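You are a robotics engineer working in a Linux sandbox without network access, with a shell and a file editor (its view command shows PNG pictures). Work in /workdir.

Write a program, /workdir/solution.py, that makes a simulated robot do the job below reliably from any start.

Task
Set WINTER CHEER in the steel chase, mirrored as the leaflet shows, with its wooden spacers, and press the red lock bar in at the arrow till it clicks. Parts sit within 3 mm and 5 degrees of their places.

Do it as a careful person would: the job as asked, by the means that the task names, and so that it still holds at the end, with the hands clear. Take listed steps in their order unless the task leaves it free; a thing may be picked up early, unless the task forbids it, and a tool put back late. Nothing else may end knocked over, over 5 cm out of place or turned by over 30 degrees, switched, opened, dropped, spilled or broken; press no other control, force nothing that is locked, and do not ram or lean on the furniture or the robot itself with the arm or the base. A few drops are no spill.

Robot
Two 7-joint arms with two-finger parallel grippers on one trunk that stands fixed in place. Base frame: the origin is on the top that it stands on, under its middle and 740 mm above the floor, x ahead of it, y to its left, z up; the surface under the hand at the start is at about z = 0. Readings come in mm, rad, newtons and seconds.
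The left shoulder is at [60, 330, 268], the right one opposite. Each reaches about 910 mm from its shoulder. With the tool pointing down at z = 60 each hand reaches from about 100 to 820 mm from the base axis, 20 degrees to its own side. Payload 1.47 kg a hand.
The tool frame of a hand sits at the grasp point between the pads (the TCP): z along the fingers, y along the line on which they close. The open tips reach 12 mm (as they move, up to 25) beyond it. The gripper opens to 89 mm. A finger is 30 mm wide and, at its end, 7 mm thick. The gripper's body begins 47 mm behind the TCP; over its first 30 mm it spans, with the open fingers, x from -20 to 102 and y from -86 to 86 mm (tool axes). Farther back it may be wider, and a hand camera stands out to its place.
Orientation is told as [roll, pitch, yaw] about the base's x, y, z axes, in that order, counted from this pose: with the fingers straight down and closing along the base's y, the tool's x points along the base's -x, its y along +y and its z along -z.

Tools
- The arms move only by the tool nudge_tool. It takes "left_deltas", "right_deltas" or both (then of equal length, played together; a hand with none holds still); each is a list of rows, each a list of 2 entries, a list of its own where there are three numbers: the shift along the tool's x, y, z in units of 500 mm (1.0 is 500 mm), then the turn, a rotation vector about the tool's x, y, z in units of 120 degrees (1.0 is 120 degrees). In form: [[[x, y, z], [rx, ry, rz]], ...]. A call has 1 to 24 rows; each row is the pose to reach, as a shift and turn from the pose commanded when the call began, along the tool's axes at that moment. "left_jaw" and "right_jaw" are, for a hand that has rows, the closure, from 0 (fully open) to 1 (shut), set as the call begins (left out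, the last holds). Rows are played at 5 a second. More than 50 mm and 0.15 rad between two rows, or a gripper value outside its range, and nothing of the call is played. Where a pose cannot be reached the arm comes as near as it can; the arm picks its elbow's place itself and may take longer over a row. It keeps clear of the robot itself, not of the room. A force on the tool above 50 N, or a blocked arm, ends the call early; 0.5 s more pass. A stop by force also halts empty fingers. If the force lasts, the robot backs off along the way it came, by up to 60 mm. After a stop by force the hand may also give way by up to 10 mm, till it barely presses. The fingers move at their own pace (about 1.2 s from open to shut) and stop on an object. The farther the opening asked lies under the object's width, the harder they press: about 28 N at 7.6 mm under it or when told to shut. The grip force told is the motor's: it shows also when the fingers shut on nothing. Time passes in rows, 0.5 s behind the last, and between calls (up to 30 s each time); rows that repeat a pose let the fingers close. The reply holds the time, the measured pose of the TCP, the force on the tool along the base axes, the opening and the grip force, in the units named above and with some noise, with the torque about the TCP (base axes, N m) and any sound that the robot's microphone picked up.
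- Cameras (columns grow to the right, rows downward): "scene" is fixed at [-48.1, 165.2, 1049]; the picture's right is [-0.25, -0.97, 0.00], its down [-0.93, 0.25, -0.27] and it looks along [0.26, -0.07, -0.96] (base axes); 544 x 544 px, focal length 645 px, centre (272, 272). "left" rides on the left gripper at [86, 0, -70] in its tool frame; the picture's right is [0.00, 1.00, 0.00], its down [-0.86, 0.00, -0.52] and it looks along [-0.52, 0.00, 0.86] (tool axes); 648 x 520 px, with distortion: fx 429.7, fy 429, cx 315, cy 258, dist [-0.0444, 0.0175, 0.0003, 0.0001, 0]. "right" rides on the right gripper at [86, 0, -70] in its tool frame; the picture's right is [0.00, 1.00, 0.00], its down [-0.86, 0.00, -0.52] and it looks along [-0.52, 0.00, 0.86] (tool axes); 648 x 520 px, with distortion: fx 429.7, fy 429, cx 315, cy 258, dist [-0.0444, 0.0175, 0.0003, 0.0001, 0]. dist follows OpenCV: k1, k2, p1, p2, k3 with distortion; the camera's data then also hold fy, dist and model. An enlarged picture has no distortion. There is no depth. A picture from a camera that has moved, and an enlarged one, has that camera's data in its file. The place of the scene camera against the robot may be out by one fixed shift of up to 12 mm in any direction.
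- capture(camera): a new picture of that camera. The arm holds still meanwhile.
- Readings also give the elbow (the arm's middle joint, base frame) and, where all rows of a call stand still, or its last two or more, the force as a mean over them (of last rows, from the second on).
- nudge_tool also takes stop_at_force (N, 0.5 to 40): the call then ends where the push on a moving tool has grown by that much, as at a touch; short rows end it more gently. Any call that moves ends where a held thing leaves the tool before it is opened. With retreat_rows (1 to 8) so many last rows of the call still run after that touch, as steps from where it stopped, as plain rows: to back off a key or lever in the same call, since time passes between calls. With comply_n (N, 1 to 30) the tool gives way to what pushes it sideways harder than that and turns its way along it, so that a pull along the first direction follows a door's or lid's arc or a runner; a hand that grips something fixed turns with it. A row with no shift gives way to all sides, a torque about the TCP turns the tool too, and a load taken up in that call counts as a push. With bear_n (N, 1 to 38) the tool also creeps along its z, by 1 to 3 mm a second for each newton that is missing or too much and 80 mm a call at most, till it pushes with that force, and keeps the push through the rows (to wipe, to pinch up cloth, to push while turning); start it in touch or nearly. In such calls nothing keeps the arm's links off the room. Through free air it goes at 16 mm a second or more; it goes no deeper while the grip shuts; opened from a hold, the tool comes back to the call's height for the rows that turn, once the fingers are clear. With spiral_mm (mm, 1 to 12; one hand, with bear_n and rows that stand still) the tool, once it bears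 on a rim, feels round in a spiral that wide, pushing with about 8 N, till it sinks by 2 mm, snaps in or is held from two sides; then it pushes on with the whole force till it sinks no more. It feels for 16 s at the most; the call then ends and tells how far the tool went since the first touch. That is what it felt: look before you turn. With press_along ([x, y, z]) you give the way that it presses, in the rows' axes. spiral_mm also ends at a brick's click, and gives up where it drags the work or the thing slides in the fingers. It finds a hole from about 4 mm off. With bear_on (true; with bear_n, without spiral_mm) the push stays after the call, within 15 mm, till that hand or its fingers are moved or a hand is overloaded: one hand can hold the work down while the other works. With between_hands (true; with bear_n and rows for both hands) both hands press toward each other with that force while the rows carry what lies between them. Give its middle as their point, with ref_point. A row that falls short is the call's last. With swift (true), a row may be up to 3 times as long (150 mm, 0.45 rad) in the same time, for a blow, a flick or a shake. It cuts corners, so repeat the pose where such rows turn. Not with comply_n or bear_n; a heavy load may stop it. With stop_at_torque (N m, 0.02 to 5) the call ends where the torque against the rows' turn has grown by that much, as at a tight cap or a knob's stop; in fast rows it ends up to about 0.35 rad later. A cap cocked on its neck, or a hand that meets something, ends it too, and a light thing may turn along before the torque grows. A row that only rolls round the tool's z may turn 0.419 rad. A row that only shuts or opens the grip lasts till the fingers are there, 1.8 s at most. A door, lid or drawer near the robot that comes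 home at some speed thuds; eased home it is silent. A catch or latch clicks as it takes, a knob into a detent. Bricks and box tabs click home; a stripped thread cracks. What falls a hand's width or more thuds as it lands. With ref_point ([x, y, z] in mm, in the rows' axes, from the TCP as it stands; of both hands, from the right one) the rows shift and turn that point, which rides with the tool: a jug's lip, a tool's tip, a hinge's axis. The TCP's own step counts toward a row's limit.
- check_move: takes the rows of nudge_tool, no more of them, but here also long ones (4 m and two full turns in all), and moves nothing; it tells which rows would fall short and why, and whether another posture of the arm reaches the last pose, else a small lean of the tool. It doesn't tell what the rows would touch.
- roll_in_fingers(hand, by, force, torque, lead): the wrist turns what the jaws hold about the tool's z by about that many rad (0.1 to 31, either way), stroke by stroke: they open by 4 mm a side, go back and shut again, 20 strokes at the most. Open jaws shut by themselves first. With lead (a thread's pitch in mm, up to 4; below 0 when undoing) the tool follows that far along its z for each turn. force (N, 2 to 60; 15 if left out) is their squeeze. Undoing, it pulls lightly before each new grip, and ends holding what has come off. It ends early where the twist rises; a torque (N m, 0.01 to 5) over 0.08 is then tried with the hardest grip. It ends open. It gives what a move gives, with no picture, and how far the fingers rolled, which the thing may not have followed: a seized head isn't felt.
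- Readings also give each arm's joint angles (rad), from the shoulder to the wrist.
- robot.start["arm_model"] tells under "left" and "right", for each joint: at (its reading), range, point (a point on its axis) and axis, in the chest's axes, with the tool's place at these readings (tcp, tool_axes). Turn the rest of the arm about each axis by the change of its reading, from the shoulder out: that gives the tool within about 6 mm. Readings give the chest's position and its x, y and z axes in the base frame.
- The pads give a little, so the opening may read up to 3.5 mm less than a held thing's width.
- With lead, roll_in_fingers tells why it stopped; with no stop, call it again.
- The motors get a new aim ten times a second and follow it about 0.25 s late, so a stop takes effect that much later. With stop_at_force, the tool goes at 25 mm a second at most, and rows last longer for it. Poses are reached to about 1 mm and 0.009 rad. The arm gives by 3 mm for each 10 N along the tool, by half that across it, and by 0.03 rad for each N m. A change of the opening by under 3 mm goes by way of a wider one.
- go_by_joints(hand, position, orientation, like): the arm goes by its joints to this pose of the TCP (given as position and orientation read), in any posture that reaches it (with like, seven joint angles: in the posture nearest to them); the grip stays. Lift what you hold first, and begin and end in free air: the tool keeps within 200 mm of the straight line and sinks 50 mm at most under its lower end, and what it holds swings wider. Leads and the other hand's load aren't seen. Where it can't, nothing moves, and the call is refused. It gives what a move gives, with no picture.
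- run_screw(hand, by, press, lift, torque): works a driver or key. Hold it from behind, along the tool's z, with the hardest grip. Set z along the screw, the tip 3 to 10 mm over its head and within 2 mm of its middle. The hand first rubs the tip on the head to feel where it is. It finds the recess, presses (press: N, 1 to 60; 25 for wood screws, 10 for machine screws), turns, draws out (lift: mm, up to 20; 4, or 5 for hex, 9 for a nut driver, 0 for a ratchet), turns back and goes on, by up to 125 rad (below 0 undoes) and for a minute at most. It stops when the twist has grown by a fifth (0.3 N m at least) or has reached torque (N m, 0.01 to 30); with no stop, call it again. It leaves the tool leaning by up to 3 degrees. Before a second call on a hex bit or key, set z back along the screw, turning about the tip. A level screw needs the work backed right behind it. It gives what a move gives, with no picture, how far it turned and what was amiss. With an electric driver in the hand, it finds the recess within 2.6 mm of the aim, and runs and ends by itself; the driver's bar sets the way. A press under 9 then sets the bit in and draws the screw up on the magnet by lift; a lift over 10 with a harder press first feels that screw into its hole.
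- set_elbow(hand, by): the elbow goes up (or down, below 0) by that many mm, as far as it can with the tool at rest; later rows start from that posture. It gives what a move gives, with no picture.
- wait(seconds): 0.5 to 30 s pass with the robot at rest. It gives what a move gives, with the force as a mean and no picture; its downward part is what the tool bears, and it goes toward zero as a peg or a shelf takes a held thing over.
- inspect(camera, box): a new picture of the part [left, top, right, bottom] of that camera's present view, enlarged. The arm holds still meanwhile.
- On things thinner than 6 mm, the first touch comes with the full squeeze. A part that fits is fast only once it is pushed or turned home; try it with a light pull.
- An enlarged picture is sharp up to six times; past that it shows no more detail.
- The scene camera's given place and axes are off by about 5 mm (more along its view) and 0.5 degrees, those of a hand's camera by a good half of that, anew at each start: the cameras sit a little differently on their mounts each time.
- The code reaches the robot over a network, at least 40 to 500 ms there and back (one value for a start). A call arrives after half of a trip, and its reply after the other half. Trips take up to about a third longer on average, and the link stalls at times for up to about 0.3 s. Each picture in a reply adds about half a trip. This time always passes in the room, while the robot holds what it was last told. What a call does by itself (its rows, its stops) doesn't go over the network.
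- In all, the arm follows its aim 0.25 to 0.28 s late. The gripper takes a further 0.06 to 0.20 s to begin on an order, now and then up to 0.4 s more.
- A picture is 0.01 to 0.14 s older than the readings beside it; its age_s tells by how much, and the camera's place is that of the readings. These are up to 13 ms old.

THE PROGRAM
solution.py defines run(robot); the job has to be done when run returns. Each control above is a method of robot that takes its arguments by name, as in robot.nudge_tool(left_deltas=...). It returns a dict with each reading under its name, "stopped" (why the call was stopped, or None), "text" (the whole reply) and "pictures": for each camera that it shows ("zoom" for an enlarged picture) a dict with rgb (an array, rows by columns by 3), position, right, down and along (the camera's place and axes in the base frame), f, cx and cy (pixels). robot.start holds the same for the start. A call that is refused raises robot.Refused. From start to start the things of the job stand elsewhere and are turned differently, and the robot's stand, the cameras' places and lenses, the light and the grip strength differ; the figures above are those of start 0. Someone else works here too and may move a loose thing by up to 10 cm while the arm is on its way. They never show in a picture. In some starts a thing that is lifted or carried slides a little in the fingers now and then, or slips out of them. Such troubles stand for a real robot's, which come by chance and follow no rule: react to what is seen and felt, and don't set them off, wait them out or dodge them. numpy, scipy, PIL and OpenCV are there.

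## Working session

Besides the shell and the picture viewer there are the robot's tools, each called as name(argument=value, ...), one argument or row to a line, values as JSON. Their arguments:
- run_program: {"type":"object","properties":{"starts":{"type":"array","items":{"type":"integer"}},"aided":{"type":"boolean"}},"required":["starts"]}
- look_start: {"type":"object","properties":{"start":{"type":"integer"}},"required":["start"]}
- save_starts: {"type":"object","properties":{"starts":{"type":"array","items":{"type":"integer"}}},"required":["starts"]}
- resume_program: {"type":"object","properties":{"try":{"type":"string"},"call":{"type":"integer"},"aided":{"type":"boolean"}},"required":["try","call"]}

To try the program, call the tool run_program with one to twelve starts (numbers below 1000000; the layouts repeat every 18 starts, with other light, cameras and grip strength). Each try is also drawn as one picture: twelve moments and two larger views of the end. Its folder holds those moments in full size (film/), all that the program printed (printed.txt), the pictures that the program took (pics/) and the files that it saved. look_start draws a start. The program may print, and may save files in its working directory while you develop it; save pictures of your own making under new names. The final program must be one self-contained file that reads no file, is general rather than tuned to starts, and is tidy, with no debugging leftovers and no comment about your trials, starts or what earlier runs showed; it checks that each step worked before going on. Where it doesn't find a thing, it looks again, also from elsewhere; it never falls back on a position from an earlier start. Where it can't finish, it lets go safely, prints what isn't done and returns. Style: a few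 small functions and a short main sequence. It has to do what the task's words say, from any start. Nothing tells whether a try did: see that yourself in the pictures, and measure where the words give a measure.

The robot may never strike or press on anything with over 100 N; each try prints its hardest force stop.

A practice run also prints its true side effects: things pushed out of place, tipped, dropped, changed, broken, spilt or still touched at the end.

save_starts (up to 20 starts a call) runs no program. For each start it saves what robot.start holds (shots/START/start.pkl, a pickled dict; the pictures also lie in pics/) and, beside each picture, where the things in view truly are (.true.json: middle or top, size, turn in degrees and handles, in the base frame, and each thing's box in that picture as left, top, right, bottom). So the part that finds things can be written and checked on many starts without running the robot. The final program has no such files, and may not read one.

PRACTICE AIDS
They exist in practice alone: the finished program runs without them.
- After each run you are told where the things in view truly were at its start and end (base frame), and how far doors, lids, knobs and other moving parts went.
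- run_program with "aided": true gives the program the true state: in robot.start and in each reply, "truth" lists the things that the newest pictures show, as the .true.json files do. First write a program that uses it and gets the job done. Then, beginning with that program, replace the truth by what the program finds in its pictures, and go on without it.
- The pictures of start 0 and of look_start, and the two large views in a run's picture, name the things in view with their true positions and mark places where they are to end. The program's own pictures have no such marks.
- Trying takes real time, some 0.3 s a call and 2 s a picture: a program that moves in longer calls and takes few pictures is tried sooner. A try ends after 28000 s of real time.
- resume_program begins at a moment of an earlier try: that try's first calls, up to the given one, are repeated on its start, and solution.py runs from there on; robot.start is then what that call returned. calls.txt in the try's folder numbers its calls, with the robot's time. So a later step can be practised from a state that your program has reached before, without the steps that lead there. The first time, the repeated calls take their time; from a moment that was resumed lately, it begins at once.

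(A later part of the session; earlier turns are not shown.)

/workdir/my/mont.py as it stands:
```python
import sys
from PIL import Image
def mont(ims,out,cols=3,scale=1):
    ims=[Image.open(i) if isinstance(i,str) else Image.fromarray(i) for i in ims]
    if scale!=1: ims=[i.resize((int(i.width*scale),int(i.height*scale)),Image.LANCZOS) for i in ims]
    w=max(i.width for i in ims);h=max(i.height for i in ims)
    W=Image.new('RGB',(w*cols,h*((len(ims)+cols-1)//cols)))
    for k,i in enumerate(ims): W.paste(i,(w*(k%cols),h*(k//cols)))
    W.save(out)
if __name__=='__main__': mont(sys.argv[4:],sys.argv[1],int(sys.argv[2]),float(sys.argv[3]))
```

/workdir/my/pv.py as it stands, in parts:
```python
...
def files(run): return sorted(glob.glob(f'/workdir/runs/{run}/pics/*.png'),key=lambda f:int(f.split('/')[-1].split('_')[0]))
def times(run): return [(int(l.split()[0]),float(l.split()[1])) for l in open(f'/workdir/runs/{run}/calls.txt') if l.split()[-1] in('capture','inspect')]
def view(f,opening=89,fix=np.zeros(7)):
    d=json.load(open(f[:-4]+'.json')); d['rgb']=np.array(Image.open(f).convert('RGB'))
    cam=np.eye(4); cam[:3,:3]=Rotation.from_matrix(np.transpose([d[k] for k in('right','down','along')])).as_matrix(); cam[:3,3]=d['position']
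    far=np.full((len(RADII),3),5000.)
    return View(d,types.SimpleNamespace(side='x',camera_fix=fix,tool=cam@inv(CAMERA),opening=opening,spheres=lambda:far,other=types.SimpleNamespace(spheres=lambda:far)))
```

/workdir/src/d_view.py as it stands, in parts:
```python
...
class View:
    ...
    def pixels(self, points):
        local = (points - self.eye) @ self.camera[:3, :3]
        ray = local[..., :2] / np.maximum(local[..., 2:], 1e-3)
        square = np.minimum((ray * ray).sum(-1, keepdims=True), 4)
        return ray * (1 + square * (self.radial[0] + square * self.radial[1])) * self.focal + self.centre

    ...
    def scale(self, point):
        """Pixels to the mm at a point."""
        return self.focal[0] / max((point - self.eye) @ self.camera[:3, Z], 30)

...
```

run_program(
  starts=[183,184,185,186,187,188,189,190,191,192,193,194],
)

```text
start 183: the program ran to its end; ended at 1209 s after 759 calls; force stops 0; side effects: none; picture: runs/041_start183/film.png
truly, at the start (base frame, mm): steel chase middle [262.0, 40.0, 8.0], turned -90.0 degrees; letter w block middle [525.0, -276.0, 10.0], turned 71.0 degrees; letter i block middle [201.0, -108.0, 12.0], turned 107.0 degrees; letter n block middle [324.0, -310.0, 11.0], turned -16.0 degrees; letter t block middle [109.0, -36.0, 10.0], turned -172.0 degrees; letter e block middle [340.0, 206.0, 12.0], turned -171.0 degrees; letter r block middle [182.0, -235.0, 12.0], turned -85.0 degrees; spacing block middle [198.0, 197.0, 9.0], turned 60.0 degrees; letter c block middle [278.0, -240.0, 12.0], turned 4.0 degrees; letter h block middle [417.0, 123.0, 12.0], turned 29.0 degrees; letter e block middle [481.0, 309.0, 10.0], turned -109.0 degrees; letter e block middle [385.0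, -258.0, 12.0], turned 155.0 degrees; letter r block middle [66.0, 119.0, 10.0], turned -76.0 degrees; spacing block middle [414.0, 51.0, 9.0], turned 144.0 degrees; spacing bar middle [365.0, 43.0, 8.0], turned -88.0 degrees; lock bar middle [348.0, 353.0, 10.0], turned 97.0 degrees
truly, at the end (base frame, mm): steel chase middle [262.0, 40.0, 8.0], turned -90.0 degrees; letter w block middle [293.0, -25.0, 20.0], turned -90.0 degrees; letter i block middle [293.0, 2.0, 20.0], turned 90.0 degrees; letter n block middle [293.0, 22.0, 20.0], turned -90.0 degrees; letter t block middle [293.0, 47.0, 20.0], turned -90.0 degrees; letter e block middle [293.0, 71.0, 20.0], turned -90.0 degrees; letter r block middle [293.0, 95.0, 20.0], turned -90.0 degrees; spacing block middle [231.0, -38.0, 17.0], turned -90.0 degrees; letter c block middle [233.0, -18.0, 20.0], turned -90.0 degrees; letter h block middle [232.0, 8.0, 20.0], turned -90.0 degrees; letter e block middle [232.0, 56.0, 20.0], turned -90.0 degrees; letter e block middle [232.0, 33.0, 20.0], turned -90.0 degrees; letter r block middle [232.0, 80.0, 20.0], turned -90.0 degrees; spacing block middle [232.0, 101.0, 17.0], turned -90.0 degrees; spacing bar middle [263.0, 32.0, 16.0], turned 90.0 degrees; lock bar middle [262.0, 125.0, 18.0], turned -90.0 degrees

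start 184: the program ran to its end; ended at 1034 s after 613 calls; force stops 0; side effects: none; picture: runs/041_start184/film.png
truly, at the start (base frame, mm): steel chase middle [312.0, -10.0, 8.0], turned -90.0 degrees; letter w block middle [175.0, -66.0, 10.0], turned 74.0 degrees; letter i block middle [442.0, -106.0, 12.0], turned 16.0 degrees; letter n block middle [82.0, -61.0, 10.0], turned -152.0 degrees; letter t block middle [125.0, -152.0, 10.0], turned 80.0 degrees; letter e block middle [152.0, 8.0, 10.0], turned 149.0 degrees; letter r block middle [318.0, -307.0, 12.0], turned 111.0 degrees; spacing block middle [478.0, 183.0, 9.0], turned -21.0 degrees; letter c block middle [341.0, -407.0, 10.0], turned 83.0 degrees; letter h block middle [213.0, 129.0, 11.0], turned 85.0 degrees; letter e block middle [132.0, 62.0, 10.0], turned 90.0 degrees; letter e block middle [359.0, -158.0, 12.0], turned 79.0 degrees; letter r block middle [491.0, -13.0, 12.0], turned 4.0 degrees; spacing block middle [560.0, -345.0, 7.0], turned -85.0 degrees; spacing bar middle [427.0, 104.0, 8.0], turned -92.0 degrees; lock bar middle [378.0, 248.0, 10.0], turned -54.0 degrees
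truly, at the end (base frame, mm): steel chase middle [312.0, -10.0, 8.0], turned -90.0 degrees; letter w block middle [343.0, -75.0, 20.0], turned -90.0 degrees; letter i block middle [343.0, -48.0, 20.0], turned 90.0 degrees; letter n block middle [343.0, -28.0, 20.0], turned -90.0 degrees; letter t block middle [343.0, -3.0, 20.0], turned -90.0 degrees; letter e block middle [343.0, 21.0, 20.0], turned -90.0 degrees; letter r block middle [343.0, 46.0, 20.0], turned -90.0 degrees; spacing block middle [282.0, 51.0, 17.0], turned 91.0 degrees; letter c block middle [282.0, -68.0, 20.0], turned -90.0 degrees; letter h block middle [282.0, -42.0, 20.0], turned -90.0 degrees; letter e block middle [282.0, 6.0, 20.0], turned -90.0 degrees; letter e block middle [283.0, -17.0, 20.0], turned -90.0 degrees; letter r block middle [282.0, 30.0, 20.0], turned -90.0 degrees; spacing block middle [283.0, -88.0, 17.0], turned 90.0 degrees; spacing bar middle [313.0, -18.0, 16.0], turned 90.0 degrees; lock bar middle [312.0, 76.0, 18.0], turned -90.0 degrees

start 185: the program ran to its end; ended at 1069 s after 613 calls; force stops 0; side effects: none; picture: runs/041_start185/film.png
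truly, at the start (base frame, mm): steel chase middle [259.0, -42.0, 8.0], turned -96.0 degrees; letter w block middle [441.0, -377.0, 12.0], turned 2.0 degrees; letter i block middle [386.0, 202.0, 12.0], turned 77.0 degrees; letter n block middle [432.0, -155.0, 12.0], turned 101.0 degrees; letter t block middle [136.0, -258.0, 10.0], turned 57.0 degrees; letter e block middle [66.0, -73.0, 10.0], turned -82.0 degrees; letter r block middle [277.0, -251.0, 12.0], turned -176.0 degrees; spacing block middle [495.0, 200.0, 7.0], turned 65.0 degrees; letter c block middle [128.0, -66.0, 10.0], turned -174.0 degrees; letter h block middle [433.0, 40.0, 12.0], turned 136.0 degrees; letter e block middle [301.0, 166.0, 12.0], turned 82.0 degrees; letter e block middle [299.0, -191.0, 12.0], turned 71.0 degrees; letter r block middle [136.0, 83.0, 10.0], turned -134.0 degrees; spacing block middle [366.0, -402.0, 8.0], turned -58.0 degrees; spacing bar middle [369.0, -29.0, 8.0], turned -93.0 degrees; lock bar middle [354.0, 252.0, 10.0], turned 89.0 degrees
truly, at the end (base frame, mm): steel chase middle [259.0, -42.0, 8.0], turned -96.0 degrees; letter w block middle [284.0, -110.0, 20.0], turned -96.0 degrees; letter i block middle [286.0, -83.0, 20.0], turned -96.0 degrees; letter n block middle [288.0, -63.0, 20.0], turned -96.0 degrees; letter t block middle [291.0, -38.0, 20.0], turned -96.0 degrees; letter e block middle [231.0, -23.0, 20.0], turned -96.0 degrees; letter r block middle [234.0, 1.0, 20.0], turned -96.0 degrees; spacing block middle [236.0, 22.0, 17.0], turned -96.0 degrees; letter c block middle [223.0, -97.0, 20.0], turned -96.0 degrees; letter h block middle [227.0, -70.0, 20.0], turned -96.0 degrees; letter e block middle [293.0, -14.0, 20.0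], turned -96.0 degrees; letter e block middle [229.0, -46.0, 20.0], turned -96.0 degrees; letter r block middle [295.0, 11.0, 20.0], turned -96.0 degrees; spacing block middle [222.0, -117.0, 17.0], turned 84.0 degrees; spacing bar middle [259.0, -50.0, 16.0], turned 84.0 degrees; lock bar middle [268.0, 43.0, 18.0], turned -96.0 degrees

start 186: the program ran to its end; ended at 1037 s after 682 calls; force stops 0; side effects: none; picture: runs/041_start186/film.png
truly, at the start (base frame, mm): steel chase middle [313.0, 11.0, 8.0], turned -83.0 degrees; letter w block middle [355.0, -148.0, 12.0], turned 163.0 degrees; letter i block middle [110.0, -17.0, 10.0], turned -11.0 degrees; letter n block middle [287.0, -356.0, 11.0], turned -3.0 degrees; letter t block middle [222.0, -169.0, 12.0], turned 134.0 degrees; letter e block middle [495.0, 362.0, 12.0], turned 67.0 degrees; letter r block middle [386.0, -234.0, 12.0], turned 138.0 degrees; spacing block middle [419.0, 107.0, 9.0], turned 177.0 degrees; letter c block middle [131.0, -164.0, 10.0], turned -103.0 degrees; letter h block middle [446.0, -33.0, 12.0], turned -6.0 degrees; letter e block middle [358.0, 181.0, 12.0], turned -32.0 degrees; letter e block middle [481.0, -116.0, 12.0], turned -124.0 degrees; letter r block middle [285.0, 213.0, 12.0], turned -2.0 degrees; spacing block middle [176.0, -238.0, 7.0], turned -57.0 degrees; spacing bar middle [485.0, 119.0, 8.0], turned 101.0 degrees; lock bar middle [465.0, 254.0, 10.0], turned -82.0 degrees
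truly, at the end (base frame, mm): steel chase middle [313.0, 11.0, 8.0], turned -83.0 degrees; letter w block middle [351.0, -50.0, 20.0], turned -83.0 degrees; letter i block middle [348.0, -23.0, 20.0], turned -83.0 degrees; letter n block middle [345.0, -3.0, 20.0], turned -83.0 degrees; letter t block middle [342.0, 22.0, 20.0], turned -83.0 degrees; letter e block middle [283.0, 0.0, 20.0], turned -83.0 degrees; letter r block middle [336.0, 70.0, 20.0], turned -83.0 degrees; spacing block middle [292.0, -71.0, 17.0], turned 97.0 degrees; letter c block middle [289.0, -51.0, 20.0], turned -83.0 degrees; letter h block middle [286.0, -25.0, 20.0], turned -83.0 degrees; letter e block middle [339.0, 45.0, 20.0], turned -83.0 degrees; letter e block middle [281.0, 23.0, 20.0], turned -83.0 degrees; letter r block middle [277.0, 47.0, 20.0], turned -83.0 degrees; spacing block middle [275.0, 68.0, 17.0], turned 97.0 degrees; spacing bar middle [314.0, 3.0, 16.0], turned -83.0 degrees; lock bar middle [302.0, 96.0, 18.0], turned -83.0 degrees

start 187: the program ran to its end; ended at 879 s after 623 calls; force stops 0; side effects: none; picture: runs/041_start187/film.png
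truly, at the start (base frame, mm): steel chase middle [270.0, -60.0, 8.0], turned -89.0 degrees; letter w block middle [306.0, -301.0, 12.0], turned 132.0 degrees; letter i block middle [412.0, 153.0, 12.0], turned 51.0 degrees; letter n block middle [61.0, -169.0, 10.0], turned 63.0 degrees; letter t block middle [424.0, -169.0, 12.0], turned -90.0 degrees; letter e block middle [171.0, 266.0, 12.0], turned 112.0 degrees; letter r block middle [224.0, -363.0, 12.0], turned -163.0 degrees; spacing block middle [442.0, 2.0, 9.0], turned -70.0 degrees; letter c block middle [435.0, -50.0, 12.0], turned -175.0 degrees; letter h block middle [191.0, 83.0, 12.0], turned 0.0 degrees; letter e block middle [362.0, 83.0, 12.0], turned -8.0 degrees; letter e block middle [467.0, -356.0, 11.0], turned 127.0 degrees; letter r block middle [152.0, -173.0, 11.0], turned -110.0 degrees; spacing block middle [284.0, -236.0, 9.0], turned -66.0 degrees; spacing bar middle [386.0, -50.0, 8.0], turned -95.0 degrees; lock bar middle [341.0, 200.0, 10.0], turned -19.0 degrees
truly, at the end (base frame, mm): steel chase middle [270.0, -60.0, 8.0], turned -89.0 degrees; letter w block middle [302.0, -125.0, 20.0], turned -89.0 degrees; letter i block middle [301.0, -98.0, 20.0], turned 91.0 degrees; letter n block middle [301.0, -77.0, 20.0], turned -89.0 degrees; letter t block middle [301.0, -52.0, 20.0], turned -89.0 degrees; letter e block middle [239.0, -44.0, 20.0], turned -89.0 degrees; letter r block middle [300.0, -4.0, 20.0], turned -89.0 degrees; spacing block middle [240.0, 1.0, 17.0], turned 91.0 degrees; letter c block middle [241.0, -118.0, 20.0], turned -89.0 degrees; letter h block middle [241.0, -92.0, 20.0], turned -89.0 degrees; letter e block middle [240.0, -67.0, 20.0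], turned -89.0 degrees; letter e block middle [301.0, -29.0, 20.0], turned -89.0 degrees; letter r block middle [240.0, -20.0, 20.0], turned -90.0 degrees; spacing block middle [241.0, -139.0, 17.0], turned 91.0 degrees; spacing bar middle [271.0, -68.0, 16.0], turned 91.0 degrees; lock bar middle [269.0, 26.0, 18.0], turned -89.0 degrees

start 188: the program ran to its end; ended at 945 s after 626 calls; force stops 0; side effects: none; picture: runs/041_start188/film.png
truly, at the start (base frame, mm): steel chase middle [275.0, -9.0, 8.0], turned -89.0 degrees; letter w block middle [321.0, -326.0, 12.0], turned -42.0 degrees; letter i block middle [272.0, 212.0, 12.0], turned -174.0 degrees; letter n block middle [129.0, -9.0, 10.0], turned 52.0 degrees; letter t block middle [183.0, -162.0, 10.0], turned 124.0 degrees; letter e block middle [119.0, 64.0, 10.0], turned 177.0 degrees; letter r block middle [495.0, -356.0, 11.0], turned 165.0 degrees; spacing block middle [52.0, 106.0, 7.0], turned 142.0 degrees; letter c block middle [401.0, -260.0, 12.0], turned 111.0 degrees; letter h block middle [444.0, -114.0, 12.0], turned -177.0 degrees; letter e block middle [357.0, 286.0, 12.0], turned -122.0 degrees; letter e block middle [541.0, -298.0, 10.0], turned 84.0 degrees; letter r block middle [534.0, 282.0, 10.0], turned -58.0 degrees; spacing block middle [301.0, -155.0, 9.0], turned -26.0 degrees; spacing bar middle [458.0, 5.0, 8.0], turned 61.0 degrees; lock bar middle [327.0, 182.0, 10.0], turned -10.0 degrees
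truly, at the end (base frame, mm): steel chase middle [275.0, -9.0, 8.0], turned -89.0 degrees; letter w block middle [307.0, -73.0, 20.0], turned -89.0 degrees; letter i block middle [307.0, -46.0, 20.0], turned 91.0 degrees; letter n block middle [306.0, -26.0, 20.0], turned -89.0 degrees; letter t block middle [306.0, -1.0, 20.0], turned -89.0 degrees; letter e block middle [245.0, 7.0, 20.0], turned -89.0 degrees; letter r block middle [305.0, 47.0, 20.0], turned -89.0 degrees; spacing block middle [244.0, 52.0, 17.0], turned -89.0 degrees; letter c block middle [247.0, -67.0, 20.0], turned -89.0 degrees; letter h block middle [245.0, -41.0, 20.0], turned -89.0 degrees; letter e block middle [245.0, -16.0, 20.0], turned -89.0 degrees; letter e block middle [305.0, 23.0, 20.0], turned -89.0 degrees; letter r block middle [244.0, 31.0, 20.0], turned -89.0 degrees; spacing block middle [246.0, -88.0, 17.0], turned 91.0 degrees; spacing bar middle [276.0, -17.0, 16.0], turned -89.0 degrees; lock bar middle [273.0, 77.0, 18.0], turned -89.0 degrees

start 189: the program ran to its end; ended at 948 s after 633 calls; force stops 0; side effects: none; picture: runs/041_start189/film.png
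truly, at the start (base frame, mm): steel chase middle [321.0, -23.0, 8.0], turned -91.0 degrees; letter w block middle [429.0, -249.0, 12.0], turned 80.0 degrees; letter i block middle [488.0, 30.0, 12.0], turned 56.0 degrees; letter n block middle [194.0, -341.0, 10.0], turned -174.0 degrees; letter t block middle [169.0, -139.0, 10.0], turned 76.0 degrees; letter e block middle [323.0, 157.0, 12.0], turned -88.0 degrees; letter r block middle [264.0, -370.0, 10.0], turned 99.0 degrees; spacing block middle [179.0, 165.0, 7.0], turned 105.0 degrees; letter c block middle [527.0, -288.0, 10.0], turned 45.0 degrees; letter h block middle [434.0, 129.0, 12.0], turned -68.0 degrees; letter e block middle [533.0, 256.0, 10.0], turned -37.0 degrees; letter e block middle [310.0, -288.0, 12.0], turned -97.0 degrees; letter r block middle [405.0, 218.0, 12.0], turned -99.0 degrees; spacing block middle [251.0, -172.0, 9.0], turned 94.0 degrees; spacing bar middle [426.0, 4.0, 8.0], turned -94.0 degrees; lock bar middle [392.0, 304.0, 10.0], turned -100.0 degrees
truly, at the end (base frame, mm): steel chase middle [321.0, -23.0, 8.0], turned -91.0 degrees; letter w block middle [351.0, -89.0, 20.0], turned -91.0 degrees; letter i block middle [351.0, -62.0, 20.0], turned -91.0 degrees; letter n block middle [352.0, -42.0, 20.0], turned -91.0 degrees; letter t block middle [352.0, -17.0, 20.0], turned -91.0 degrees; letter e block middle [352.0, 7.0, 20.0], turned -91.0 degrees; letter r block middle [292.0, 18.0, 20.0], turned -91.0 degrees; spacing block middle [292.0, 38.0, 17.0], turned -91.0 degrees; letter c block middle [290.0, -81.0, 20.0], turned -91.0 degrees; letter h block middle [290.0, -54.0, 20.0], turned -91.0 degrees; letter e block middle [292.0, -7.0, 22.0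], turned -91.0 degrees; letter e block middle [291.0, -30.0, 20.0], turned -91.0 degrees; letter r block middle [353.0, 32.0, 20.0], turned -91.0 degrees; spacing block middle [290.0, -101.0, 17.0], turned -91.0 degrees; spacing bar middle [322.0, -31.0, 16.0], turned 89.0 degrees; lock bar middle [323.0, 62.0, 18.0], turned -91.0 degrees

start 190: the program ran to its end; ended at 1289 s after 729 calls; force stops 0; side effects: none; picture: runs/041_start190/film.png
truly, at the start (base frame, mm): steel chase middle [216.0, 30.0, 8.0], turned -91.0 degrees; letter w block middle [51.0, -118.0, 10.0], turned 180.0 degrees; letter i block middle [241.0, 267.0, 12.0], turned 128.0 degrees; letter n block middle [257.0, -136.0, 12.0], turned 122.0 degrees; letter t block middle [382.0, 41.0, 12.0], turned 95.0 degrees; letter e block middle [80.0, 238.0, 10.0], turned -51.0 degrees; letter r block middle [223.0, -318.0, 10.0], turned 49.0 degrees; spacing block middle [353.0, 216.0, 9.0], turned 168.0 degrees; letter c block middle [202.0, 190.0, 12.0], turned 116.0 degrees; letter h block middle [440.0, 287.0, 10.0], turned -60.0 degrees; letter e block middle [14.0, 199.0, 10.0], turned 151.0 degrees; letter e block middle [106.0, -218.0, 11.0], turned -170.0 degrees; letter r block middle [100.0, 30.0, 11.0], turned -29.0 degrees; spacing block middle [333.0, -194.0, 9.0], turned -94.0 degrees; spacing bar middle [324.0, 94.0, 8.0], turned -93.0 degrees; lock bar middle [246.0, 368.0, 10.0], turned -95.0 degrees
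truly, at the end (base frame, mm): steel chase middle [216.0, 30.0, 8.0], turned -91.0 degrees; letter w block middle [246.0, -36.0, 20.0], turned -91.0 degrees; letter i block middle [246.0, -9.0, 20.0], turned 89.0 degrees; letter n block middle [246.0, 11.0, 20.0], turned -91.0 degrees; letter t block middle [247.0, 36.0, 20.0], turned -91.0 degrees; letter e block middle [186.0, 46.0, 20.0], turned -90.0 degrees; letter r block middle [247.0, 85.0, 20.0], turned -91.0 degrees; spacing block middle [187.0, 91.0, 17.0], turned -90.0 degrees; letter c block middle [186.0, -28.0, 20.0], turned -91.0 degrees; letter h block middle [186.0, -2.0, 20.0], turned -91.0 degrees; letter e block middle [185.0, 23.0, 20.0], turned -91.0 degrees; letter e block middle [247.0, 60.0, 20.0], turned -91.0 degrees; letter r block middle [186.0, 71.0, 20.0], turned -90.0 degrees; spacing block middle [184.0, -48.0, 17.0], turned 89.0 degrees; spacing bar middle [216.0, 21.0, 16.0], turned 89.0 degrees; lock bar middle [217.0, 115.0, 18.0], turned -91.0 degrees

start 191: the program ran to its end; ended at 983 s after 605 calls; force stops 0; side effects: none; picture: runs/041_start191/film.png
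truly, at the start (base frame, mm): steel chase middle [351.0, 3.0, 8.0], turned -89.0 degrees; letter w block middle [97.0, -93.0, 10.0], turned 5.0 degrees; letter i block middle [281.0, 161.0, 12.0], turned 77.0 degrees; letter n block middle [375.0, -444.0, 10.0], turned -92.0 degrees; letter t block middle [197.0, -294.0, 10.0], turned -27.0 degrees; letter e block middle [421.0, 307.0, 12.0], turned 24.0 degrees; letter r block middle [427.0, -218.0, 12.0], turned -164.0 degrees; spacing block middle [137.0, 88.0, 7.0], turned -27.0 degrees; letter c block middle [284.0, -315.0, 12.0], turned -147.0 degrees; letter h block middle [467.0, -87.0, 12.0], turned 38.0 degrees; letter e block middle [347.0, 169.0, 12.0], turned 150.0 degrees; letter e block middle [363.0, -343.0, 11.0], turned -126.0 degrees; letter r block middle [127.0, -6.0, 10.0], turned -75.0 degrees; spacing block middle [152.0, -207.0, 7.0], turned 113.0 degrees; spacing bar middle [443.0, 197.0, 8.0], turned -56.0 degrees; lock bar middle [336.0, 262.0, 10.0], turned 15.0 degrees
truly, at the end (base frame, mm): steel chase middle [351.0, 3.0, 8.0], turned -89.0 degrees; letter w block middle [383.0, -62.0, 20.0], turned -89.0 degrees; letter i block middle [382.0, -34.0, 20.0], turned 91.0 degrees; letter n block middle [382.0, -14.0, 20.0], turned -89.0 degrees; letter t block middle [382.0, 11.0, 20.0], turned -89.0 degrees; letter e block middle [381.0, 35.0, 20.0], turned -89.0 degrees; letter r block middle [381.0, 59.0, 20.0], turned -89.0 degrees; spacing block middle [322.0, -76.0, 17.0], turned 91.0 degrees; letter c block middle [322.0, -55.0, 20.0], turned -89.0 degrees; letter h block middle [321.0, -29.0, 20.0], turned -89.0 degrees; letter e block middle [321.0, 19.0, 20.0], turned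 -89.0 degrees; letter e block middle [321.0, -4.0, 20.0], turned -89.0 degrees; letter r block middle [320.0, 43.0, 20.0], turned -88.0 degrees; spacing block middle [320.0, 64.0, 17.0], turned -89.0 degrees; spacing bar middle [352.0, -5.0, 16.0], turned 91.0 degrees; lock bar middle [350.0, 89.0, 18.0], turned -89.0 degrees

start 192: the program ran to its end; ended at 1009 s after 632 calls; force stops 0; side effects: none; picture: runs/041_start192/film.png
truly, at the start (base frame, mm): steel chase middle [303.0, -84.0, 8.0], turned -92.0 degrees; letter w block middle [334.0, -337.0, 12.0], turned -99.0 degrees; letter i block middle [370.0, 159.0, 12.0], turned -37.0 degrees; letter n block middle [84.0, -89.0, 10.0], turned 42.0 degrees; letter t block middle [340.0, -259.0, 12.0], turned 40.0 degrees; letter e block middle [191.0, -215.0, 10.0], turned 37.0 degrees; letter r block middle [528.0, -443.0, 10.0], turned -122.0 degrees; spacing block middle [417.0, -33.0, 9.0], turned -59.0 degrees; letter c block middle [508.0, -374.0, 11.0], turned 70.0 degrees; letter h block middle [484.0, 46.0, 12.0], turned 50.0 degrees; letter e block middle [433.0, 120.0, 12.0], turned 17.0 degrees; letter e block middle [268.0, -454.0, 11.0], turned -22.0 degrees; letter r block middle [93.0, 74.0, 10.0], turned 67.0 degrees; spacing block middle [184.0, -284.0, 7.0], turned 97.0 degrees; spacing bar middle [489.0, -178.0, 8.0], turned -82.0 degrees; lock bar middle [387.0, 57.0, 10.0], turned 94.0 degrees
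truly, at the end (base frame, mm): steel chase middle [303.0, -84.0, 8.0], turned -92.0 degrees; letter w block middle [332.0, -151.0, 20.0], turned -92.0 degrees; letter i block middle [332.0, -124.0, 20.0], turned -92.0 degrees; letter n block middle [333.0, -104.0, 20.0], turned -92.0 degrees; letter t block middle [334.0, -78.0, 20.0], turned -92.0 degrees; letter e block middle [273.0, -90.0, 20.0], turned -92.0 degrees; letter r block middle [336.0, -30.0, 20.0], turned -92.0 degrees; spacing block middle [270.0, -162.0, 17.0], turned 88.0 degrees; letter c block middle [271.0, -141.0, 20.0], turned -92.0 degrees; letter h block middle [272.0, -115.0, 20.0], turned -92.0 degrees; letter e block middle [274.0, -68.0, 20.0], turned -92.0 degrees; letter e block middle [335.0, -55.0, 20.0], turned -92.0 degrees; letter r block middle [275.0, -43.0, 20.0], turned -92.0 degrees; spacing block middle [276.0, -22.0, 17.0], turned -92.0 degrees; spacing bar middle [304.0, -93.0, 16.0], turned 88.0 degrees; lock bar middle [307.0, 1.0, 18.0], turned -92.0 degrees

start 193: the program ran to its end; ended at 833 s after 549 calls; force stops 0; side effects: none; picture: runs/041_start193/film.png
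truly, at the start (base frame, mm): steel chase middle [221.0, -82.0, 7.0], turned -8.0 degrees; letter w block middle [390.0, -253.0, 12.0], turned 164.0 degrees; letter i block middle [369.0, -135.0, 12.0], turned 9.0 degrees; letter n block middle [334.0, 78.0, 12.0], turned -176.0 degrees; letter t block middle [486.0, -38.0, 12.0], turned 156.0 degrees; letter e block middle [380.0, 15.0, 12.0], turned -4.0 degrees; letter r block middle [390.0, -439.0, 10.0], turned 166.0 degrees; spacing block middle [214.0, 204.0, 9.0], turned 72.0 degrees; letter c block middle [313.0, -369.0, 10.0], turned -91.0 degrees; letter h block middle [352.0, 223.0, 12.0], turned 58.0 degrees; letter e block middle [452.0, 207.0, 12.0], turned 117.0 degrees; letter e block middle [294.0, -317.0, 12.0], turned -80.0 degrees; letter r block middle [472.0, 125.0, 12.0], turned -154.0 degrees; spacing block middle [227.0, -292.0, 9.0], turned -71.0 degrees; spacing bar middle [429.0, -10.0, 8.0], turned -90.0 degrees; lock bar middle [375.0, 288.0, 10.0], turned -84.0 degrees
truly, at the end (base frame, mm): steel chase middle [221.0, -82.0, 7.0], turned -8.0 degrees; letter w block middle [290.0, -60.0, 20.0], turned -8.0 degrees; letter i block middle [263.0, -57.0, 19.0], turned -7.0 degrees; letter n block middle [243.0, -54.0, 19.0], turned -8.0 degrees; letter t block middle [218.0, -51.0, 19.0], turned -8.0 degrees; letter e block middle [195.0, -48.0, 18.0], turned -8.0 degrees; letter r block middle [176.0, -107.0, 18.0], turned -8.0 degrees; spacing block middle [295.0, -122.0, 17.0], turned -8.0 degrees; letter c block middle [275.0, -119.0, 19.0], turned -7.0 degrees; letter h block middle [248.0, -117.0, 19.0], turned -8.0 degrees; letter e block middle [223.0, -113.0, 19.0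], turned -8.0 degrees; letter e block middle [201.0, -110.0, 19.0], turned -8.0 degrees; letter r block middle [170.0, -45.0, 18.0], turned -8.0 degrees; spacing block middle [156.0, -105.0, 15.0], turned 172.0 degrees; spacing bar middle [229.0, -83.0, 15.0], turned 172.0 degrees; lock bar middle [136.0, -71.0, 16.0], turned -8.0 degrees

start 194: the program ran to its end; ended at 978 s after 652 calls; force stops 0; side effects: none; picture: runs/041_start194/film.png
truly, at the start (base frame, mm): steel chase middle [223.0, -163.0, 7.0], turned -1.0 degrees; letter w block middle [210.0, -549.0, 10.0], turned -98.0 degrees; letter i block middle [297.0, -43.0, 12.0], turned 36.0 degrees; letter n block middle [224.0, -25.0, 12.0], turned -153.0 degrees; letter t block middle [372.0, -433.0, 12.0], turned 138.0 degrees; letter e block middle [429.0, 50.0, 12.0], turned -49.0 degrees; letter r block middle [231.0, -454.0, 12.0], turned 49.0 degrees; spacing block middle [365.0, -257.0, 9.0], turned -60.0 degrees; letter c block middle [454.0, -438.0, 11.0], turned 102.0 degrees; letter h block middle [101.0, -56.0, 10.0], turned -103.0 degrees; letter e block middle [183.0, 56.0, 12.0], turned 79.0 degrees; letter e block middle [427.0, -266.0, 12.0], turned -41.0 degrees; letter r block middle [111.0, 29.0, 10.0], turned 12.0 degrees; spacing block middle [42.0, -462.0, 7.0], turned 65.0 degrees; spacing bar middle [377.0, -95.0, 8.0], turned 102.0 degrees; lock bar middle [382.0, 124.0, 10.0], turned -88.0 degrees
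truly, at the end (base frame, mm): steel chase middle [223.0, -163.0, 7.0], turned -1.0 degrees; letter w block middle [289.0, -134.0, 20.0], turned -1.0 degrees; letter i block middle [262.0, -133.0, 19.0], turned 179.0 degrees; letter n block middle [241.0, -133.0, 19.0], turned -1.0 degrees; letter t block middle [216.0, -132.0, 19.0], turned -1.0 degrees; letter e block middle [207.0, -193.0, 19.0], turned -1.0 degrees; letter r block middle [168.0, -131.0, 18.0], turned -1.0 degrees; spacing block middle [301.0, -195.0, 17.0], turned 179.0 degrees; letter c block middle [280.0, -195.0, 19.0], turned -1.0 degrees; letter h block middle [254.0, -193.0, 19.0], turned -1.0 degrees; letter e block middle [193.0, -132.0, 18.0], turned -1.0 degrees; letter e block middle [229.0, -194.0, 19.0], turned -1.0 degrees; letter r block middle [182.0, -193.0, 18.0], turned -1.0 degrees; spacing block middle [161.0, -192.0, 15.0], turned -1.0 degrees; spacing bar middle [231.0, -163.0, 15.0], turned -1.0 degrees; lock bar middle [137.0, -161.0, 16.0], turned -1.0 degrees
```

```bash
cd /workdir; cat runs/041_start*/printed.txt; ls runs/041_start189 runs/041_start189/film; ls runs/041_start189/pics | tail -70 | tr '\n' ' '; cat my/pm.py my/pv.py; tail -150 runs/041_start189/calls.txt | cut -c1-140
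```

```text
runs/041_start189:
calls.txt
film
film.png
pics
printed.txt
solution.py

runs/041_start189/film:
00_0s.png
01_49s.png
02_90s.png
03_113s.png
04_160s.png
05_232s.png
06_324s.png
07_450s.png
08_621s.png
09_729s.png
10_854s.png
11_948s.png
533_right.json 533_right.png 536_right.json 536_right.png 540_left.json 540_left.png 543_left.json 543_left.png 545_left.json 545_left.png 549_right.json 549_right.png 553_left.json 553_left.png 557_left.json 557_left.png 561_left.json 561_left.png 564_left.json 564_left.png 566_left.json 566_left.png 571_left.json 571_left.png 576_left.json 576_left.png 578_left.json 578_left.png 584_left.json 584_left.png 591_right.json 591_right.png 593_right.json 593_right.png 598_right.json 598_right.png 601_right.json 601_right.png 607_right.json 607_right.png 616_right.json 616_right.png 620_right.json 620_right.png 622_right.json 622_right.png 627_right.json 627_right.png 629_right.json 629_right.png 635_right.json 635_right.png 637_right.json 637_right.png 643_right.json 643_right.png 652_right.json 652_right.png 659_left.json 659_left.png 661_left.json 661_left.png 666_left.json 666_left.png 669_left.json 669_left.png 675_left.json 675_left.png 684_left.json 684_left.png from pv import *
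from mont import mont
run=sys.argv[1]; F=files(run); T=times(run); F=F[len(F)-len(T):]
idx=eval(sys.argv[2]); ims=[]
for i in idx:
    im=np.array(Image.open(F[i]).convert('RGB')); cv2.putText(im,f'{i} {T[i][1]:.0f}',(10,40),0,1.3,(0,255,0),3); ims.append(im)
mont(ims,'a.png',int(sys.argv[3]),float(sys.argv[4]))
# views from the pics folder of a clean run
import glob,json,types,sys,numpy as np
from PIL import Image
sys.path.insert(0,'/workdir')
import solution as S
from solution import *
def files(run): return sorted(glob.glob(f'/workdir/runs/{run}/pics/*.png'),key=lambda f:int(f.split('/')[-1].split('_')[0]))
def times(run): return [(int(l.split()[0]),float(l.split()[1])) for l in open(f'/workdir/runs/{run}/calls.txt') if l.split()[-1] in('capture','inspect')]
def view(f,opening=89,fix=np.zeros(7)):
    d=json.load(open(f[:-4]+'.json')); d['rgb']=np.array(Image.open(f).convert('RGB'))
    cam=np.eye(4); cam[:3,:3]=Rotation.from_matrix(np.transpose([d[k] for k in('right','down','along')])).as_matrix(); cam[:3,3]=d['position']
    far=np.full((len(RADII),3),5000.)
    return View(d,types.SimpleNamespace(side='x',camera_fix=fix,tool=cam@inv(CAMERA),opening=opening,spheres=lambda:far,other=types.SimpleNamespace(spheres=lambda:far)))
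484 724.3 s go_by_joints
485 724.4 s capture
486 728.7 s go_by_joints
487 728.8 s capture
488 731.4 s go_by_joints
489 733.7 s go_by_joints
490 735.8 s go_by_joints
491 735.9 s capture
492 739.5 s go_by_joints
493 743.0 s go_by_joints
494 743.0 s capture
495 748.6 s go_by_joints
496 748.7 s capture
497 751.8 s go_by_joints
498 755.0 s go_by_joints
499 757.1 s go_by_joints
500 757.2 s capture
501 759.5 s go_by_joints
502 762.6 s go_by_joints
503 765.1 s go_by_joints
504 765.2 s capture
505 766.9 s go_by_joints
506 767.6 s nudge_tool
507 767.7 s capture
508 770.6 s go_by_joints
509 772.4 s go_by_joints
510 774.0 s nudge_tool
511 774.0 s capture
512 777.2 s nudge_tool
513 781.0 s go_by_joints
514 781.0 s capture
515 783.0 s nudge_tool
516 783.1 s capture
517 784.6 s nudge_tool
518 786.6 s nudge_tool
519 788.4 s nudge_tool
520 790.0 s nudge_tool
521 790.0 s capture
522 790.9 s nudge_tool
523 792.6 s go_by_joints
524 794.3 s go_by_joints
525 795.9 s go_by_joints
526 796.0 s capture
527 799.4 s nudge_tool
528 799.5 s capture
529 801.0 s nudge_tool
530 802.2 s nudge_tool
531 803.2 s nudge_tool
532 805.4 s go_by_joints
533 807.0 s nudge_tool
534 807.1 s capture
535 809.6 s nudge_tool
536 812.1 s go_by_joints
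537 813.9 s go_by_joints
538 815.6 s go_by_joints
539 818.0 s go_by_joints
540 818.1 s capture
541 820.7 s nudge_tool
542 820.8 s capture
543 822.4 s nudge_tool
544 823.9 s nudge_tool
545 825.7 s nudge_tool
546 827.3 s nudge_tool
547 827.4 s capture
548 828.3 s nudge_tool
549 831.0 s go_by_joints
550 831.1 s capture
551 832.4 s nudge_tool
552 834.1 s nudge_tool
553 835.1 s nudge_tool
554 836.5 s nudge_tool
555 837.5 s nudge_tool
556 837.6 s capture
557 839.2 s nudge_tool
558 840.4 s nudge_tool
559 841.3 s go_by_joints
560 842.5 s nudge_tool
561 847.2 s nudge_tool
562 848.0 s nudge_tool
563 849.5 s go_by_joints
564 851.3 s nudge_tool
565 851.3 s capture
566 854.0 s nudge_tool
567 856.4 s go_by_joints
568 856.5 s capture
569 858.9 s nudge_tool
570 859.0 s capture
571 860.3 s nudge_tool
572 861.9 s nudge_tool
573 863.7 s nudge_tool
574 865.3 s nudge_tool
575 865.4 s capture
576 869.6 s go_by_joints
577 869.6 s capture
578 870.9 s nudge_tool
579 872.5 s nudge_tool
580 873.5 s nudge_tool
581 874.5 s nudge_tool
582 875.5 s nudge_tool
583 875.6 s capture
584 876.8 s nudge_tool
585 876.9 s capture
586 878.2 s nudge_tool
587 880.0 s nudge_tool
588 881.0 s nudge_tool
589 882.0 s nudge_tool
590 883.1 s nudge_tool
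591 883.2 s capture
592 884.6 s nudge_tool
593 885.8 s nudge_tool
594 886.7 s go_by_joints
595 887.9 s nudge_tool
596 892.5 s nudge_tool
597 893.3 s nudge_tool
598 894.8 s go_by_joints
599 896.4 s nudge_tool
600 896.5 s capture
601 900.1 s nudge_tool
602 902.4 s go_by_joints
603 904.7 s go_by_joints
604 906.6 s go_by_joints
605 908.5 s go_by_joints
606 908.6 s capture
607 910.4 s nudge_tool
608 910.4 s capture
609 911.8 s nudge_tool
610 913.4 s nudge_tool
611 915.1 s nudge_tool
612 916.7 s nudge_tool
613 916.8 s capture
614 918.4 s go_by_joints
615 920.4 s go_by_joints
616 920.5 s capture
617 921.8 s nudge_tool
618 924.4 s nudge_tool
619 925.5 s nudge_tool
620 926.3 s nudge_tool
621 927.3 s nudge_tool
622 927.4 s capture
623 929.1 s nudge_tool
624 930.3 s nudge_tool
625 932.9 s go_by_joints
626 934.2 s nudge_tool
627 938.8 s nudge_tool
628 939.5 s nudge_tool
629 941.0 s go_by_joints
630 943.0 s nudge_tool
631 943.1 s capture
632 946.0 s go_by_joints
633 947.9 s go_by_joints
```

View /workdir/runs/041_start189/film.png

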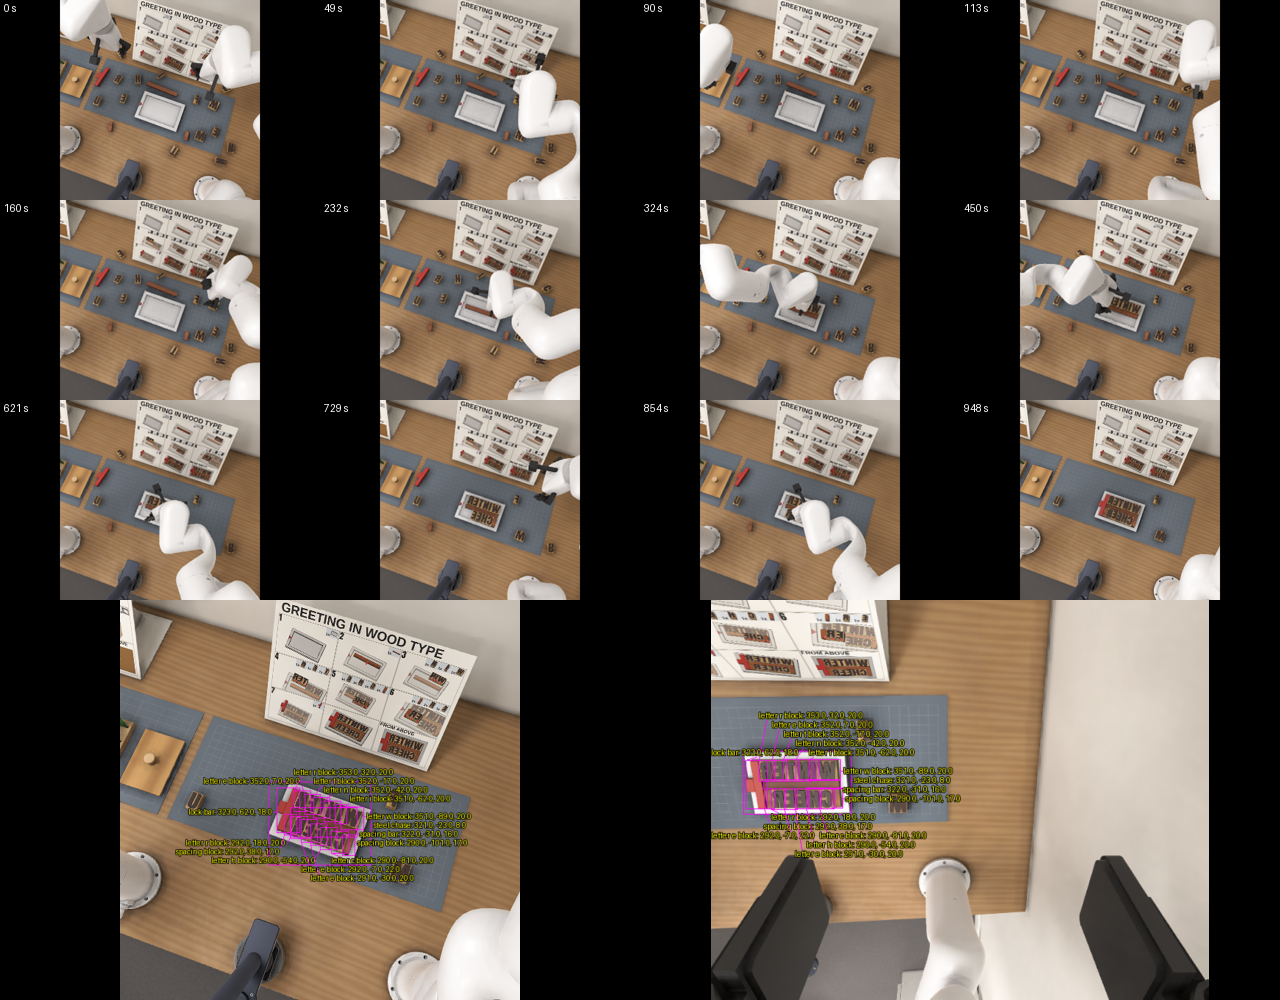

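```bash
cd /workdir/my; python3 - <<'E'
from pv import *
T=times('041_start189'); print([(i,c,t) for i,(c,t) in enumerate(T) if t>590])
E
awk '$1>=395 && $1<=480' ../runs/041_start189/calls.txt | awk '{printf "%s %s %s; ", $1,$2,substr($4,1,3)}'
```

```text
[(106, 401, 594.6), (107, 405, 598.8), (108, 411, 605.1), (109, 420, 618.8), (110, 426, 629.7), (111, 428, 631.7), (112, 433, 638.8), (113, 437, 642.9), (114, 443, 649.8), (115, 452, 662.9), (116, 455, 670.0), (117, 460, 677.5), (118, 462, 680.5), (119, 464, 685.0), (120, 466, 686.8), (121, 470, 694.5), (122, 472, 697.0), (123, 474, 702.2), (124, 476, 707.3), (125, 480, 714.6), (126, 482, 718.8), (127, 485, 724.4), (128, 487, 728.8), (129, 491, 735.9), (130, 494, 743.0), (131, 496, 748.7), (132, 500, 757.2), (133, 504, 765.2), (134, 507, 767.7), (135, 511, 774.0), (136, 514, 781.0), (137, 516, 783.1), (138, 521, 790.0), (139, 526, 796.0), (140, 528, 799.5), (141, 534, 807.1), (142, 540, 818.1), (143, 542, 820.8), (144, 547, 827.4), (145, 550, 831.1), (146, 556, 837.6), (147, 565, 851.3), (148, 568, 856.5), (149, 570, 859.0), (150, 575, 865.4), (151, 577, 869.6), (152, 583, 875.6), (153, 585, 876.9), (154, 591, 883.2), (155, 600, 896.5), (156, 606, 908.6), (157, 608, 910.4), (158, 613, 916.8), (159, 616, 920.5), (160, 622, 927.4), (161, 631, 943.1)]
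395 587.9 nud; 396 588.0 cap; 397 589.6 nud; 398 591.2 nud; 399 593.0 nud; 400 594.5 nud; 401 594.6 cap; 402 596.0 go_; 403 597.2 go_; 404 598.7 go_; 405 598.8 cap; 406 600.1 nud; 407 601.9 nud; 408 602.9 nud; 409 604.1 nud; 410 605.0 nud; 411 605.1 cap; 412 606.6 nud; 413 607.8 nud; 414 608.7 go_; 415 610.0 nud; 416 614.5 nud; 417 615.3 nud; 418 616.9 go_; 419 618.7 nud; 420 618.8 cap; 421 621.1 nud; 422 623.0 go_; 423 625.1 go_; 424 627.4 go_; 425 629.6 go_; 426 629.7 cap; 427 631.6 nud; 428 631.7 cap; 429 633.3 nud; 430 635.1 nud; 431 637.1 nud; 432 638.7 nud; 433 638.8 cap; 434 639.7 nud; 435 641.7 go_; 436 642.8 go_; 437 642.9 cap; 438 645.0 nud; 439 646.5 nud; 440 647.5 nud; 441 648.7 nud; 442 649.7 nud; 443 649.8 cap; 444 651.3 nud; 445 652.5 nud; 446 653.4 go_; 447 654.8 nud; 448 658.9 nud; 449 659.7 nud; 450 661.1 go_; 451 662.9 nud; 452 662.9 cap; 453 666.7 nud; 454 670.0 go_; 455 670.0 cap; 456 671.9 nud; 457 674.1 go_; 458 676.0 go_; 459 677.4 nud; 460 677.5 cap; 461 680.4 go_; 462 680.5 cap; 463 684.9 go_; 464 685.0 cap; 465 686.8 go_; 466 686.8 cap; 467 690.0 go_; 468 692.6 go_; 469 694.4 go_; 470 694.5 cap; 471 696.9 go_; 472 697.0 cap; 473 702.1 go_; 474 702.2 cap; 475 707.2 go_; 476 707.3 cap; 477 709.5 go_; 478 711.7 go_; 479 714.5 go_; 480 714.6 cap; 
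```

```bash
cd /workdir/my; python3 - <<'E'
from pv import *
from mont import mont
run='041_start189'; F=files(run); T=times(run); F=F[len(F)-len(T):]
ims=[]
for i in (109,113,114,115,141,146,147,155,161):
    v=view(F[i]); c=v.pixels(np.array([292,-7,25.])); h=55*v.scale(np.array([292,-7,25.]))
    im=np.array(Image.fromarray(v.rgb).crop([int(x) for x in (c[0]-h,c[1]-h,c[0]+h,c[1]+h)]).resize((480,480),Image.BICUBIC)); cv2.putText(im,f'{i} {T[i][1]:.0f}',(10,30),0,.9,(0,255,0),2); ims.append(im)
mont(ims,'a.png',3,1)
E
```

```text
(no output)
```

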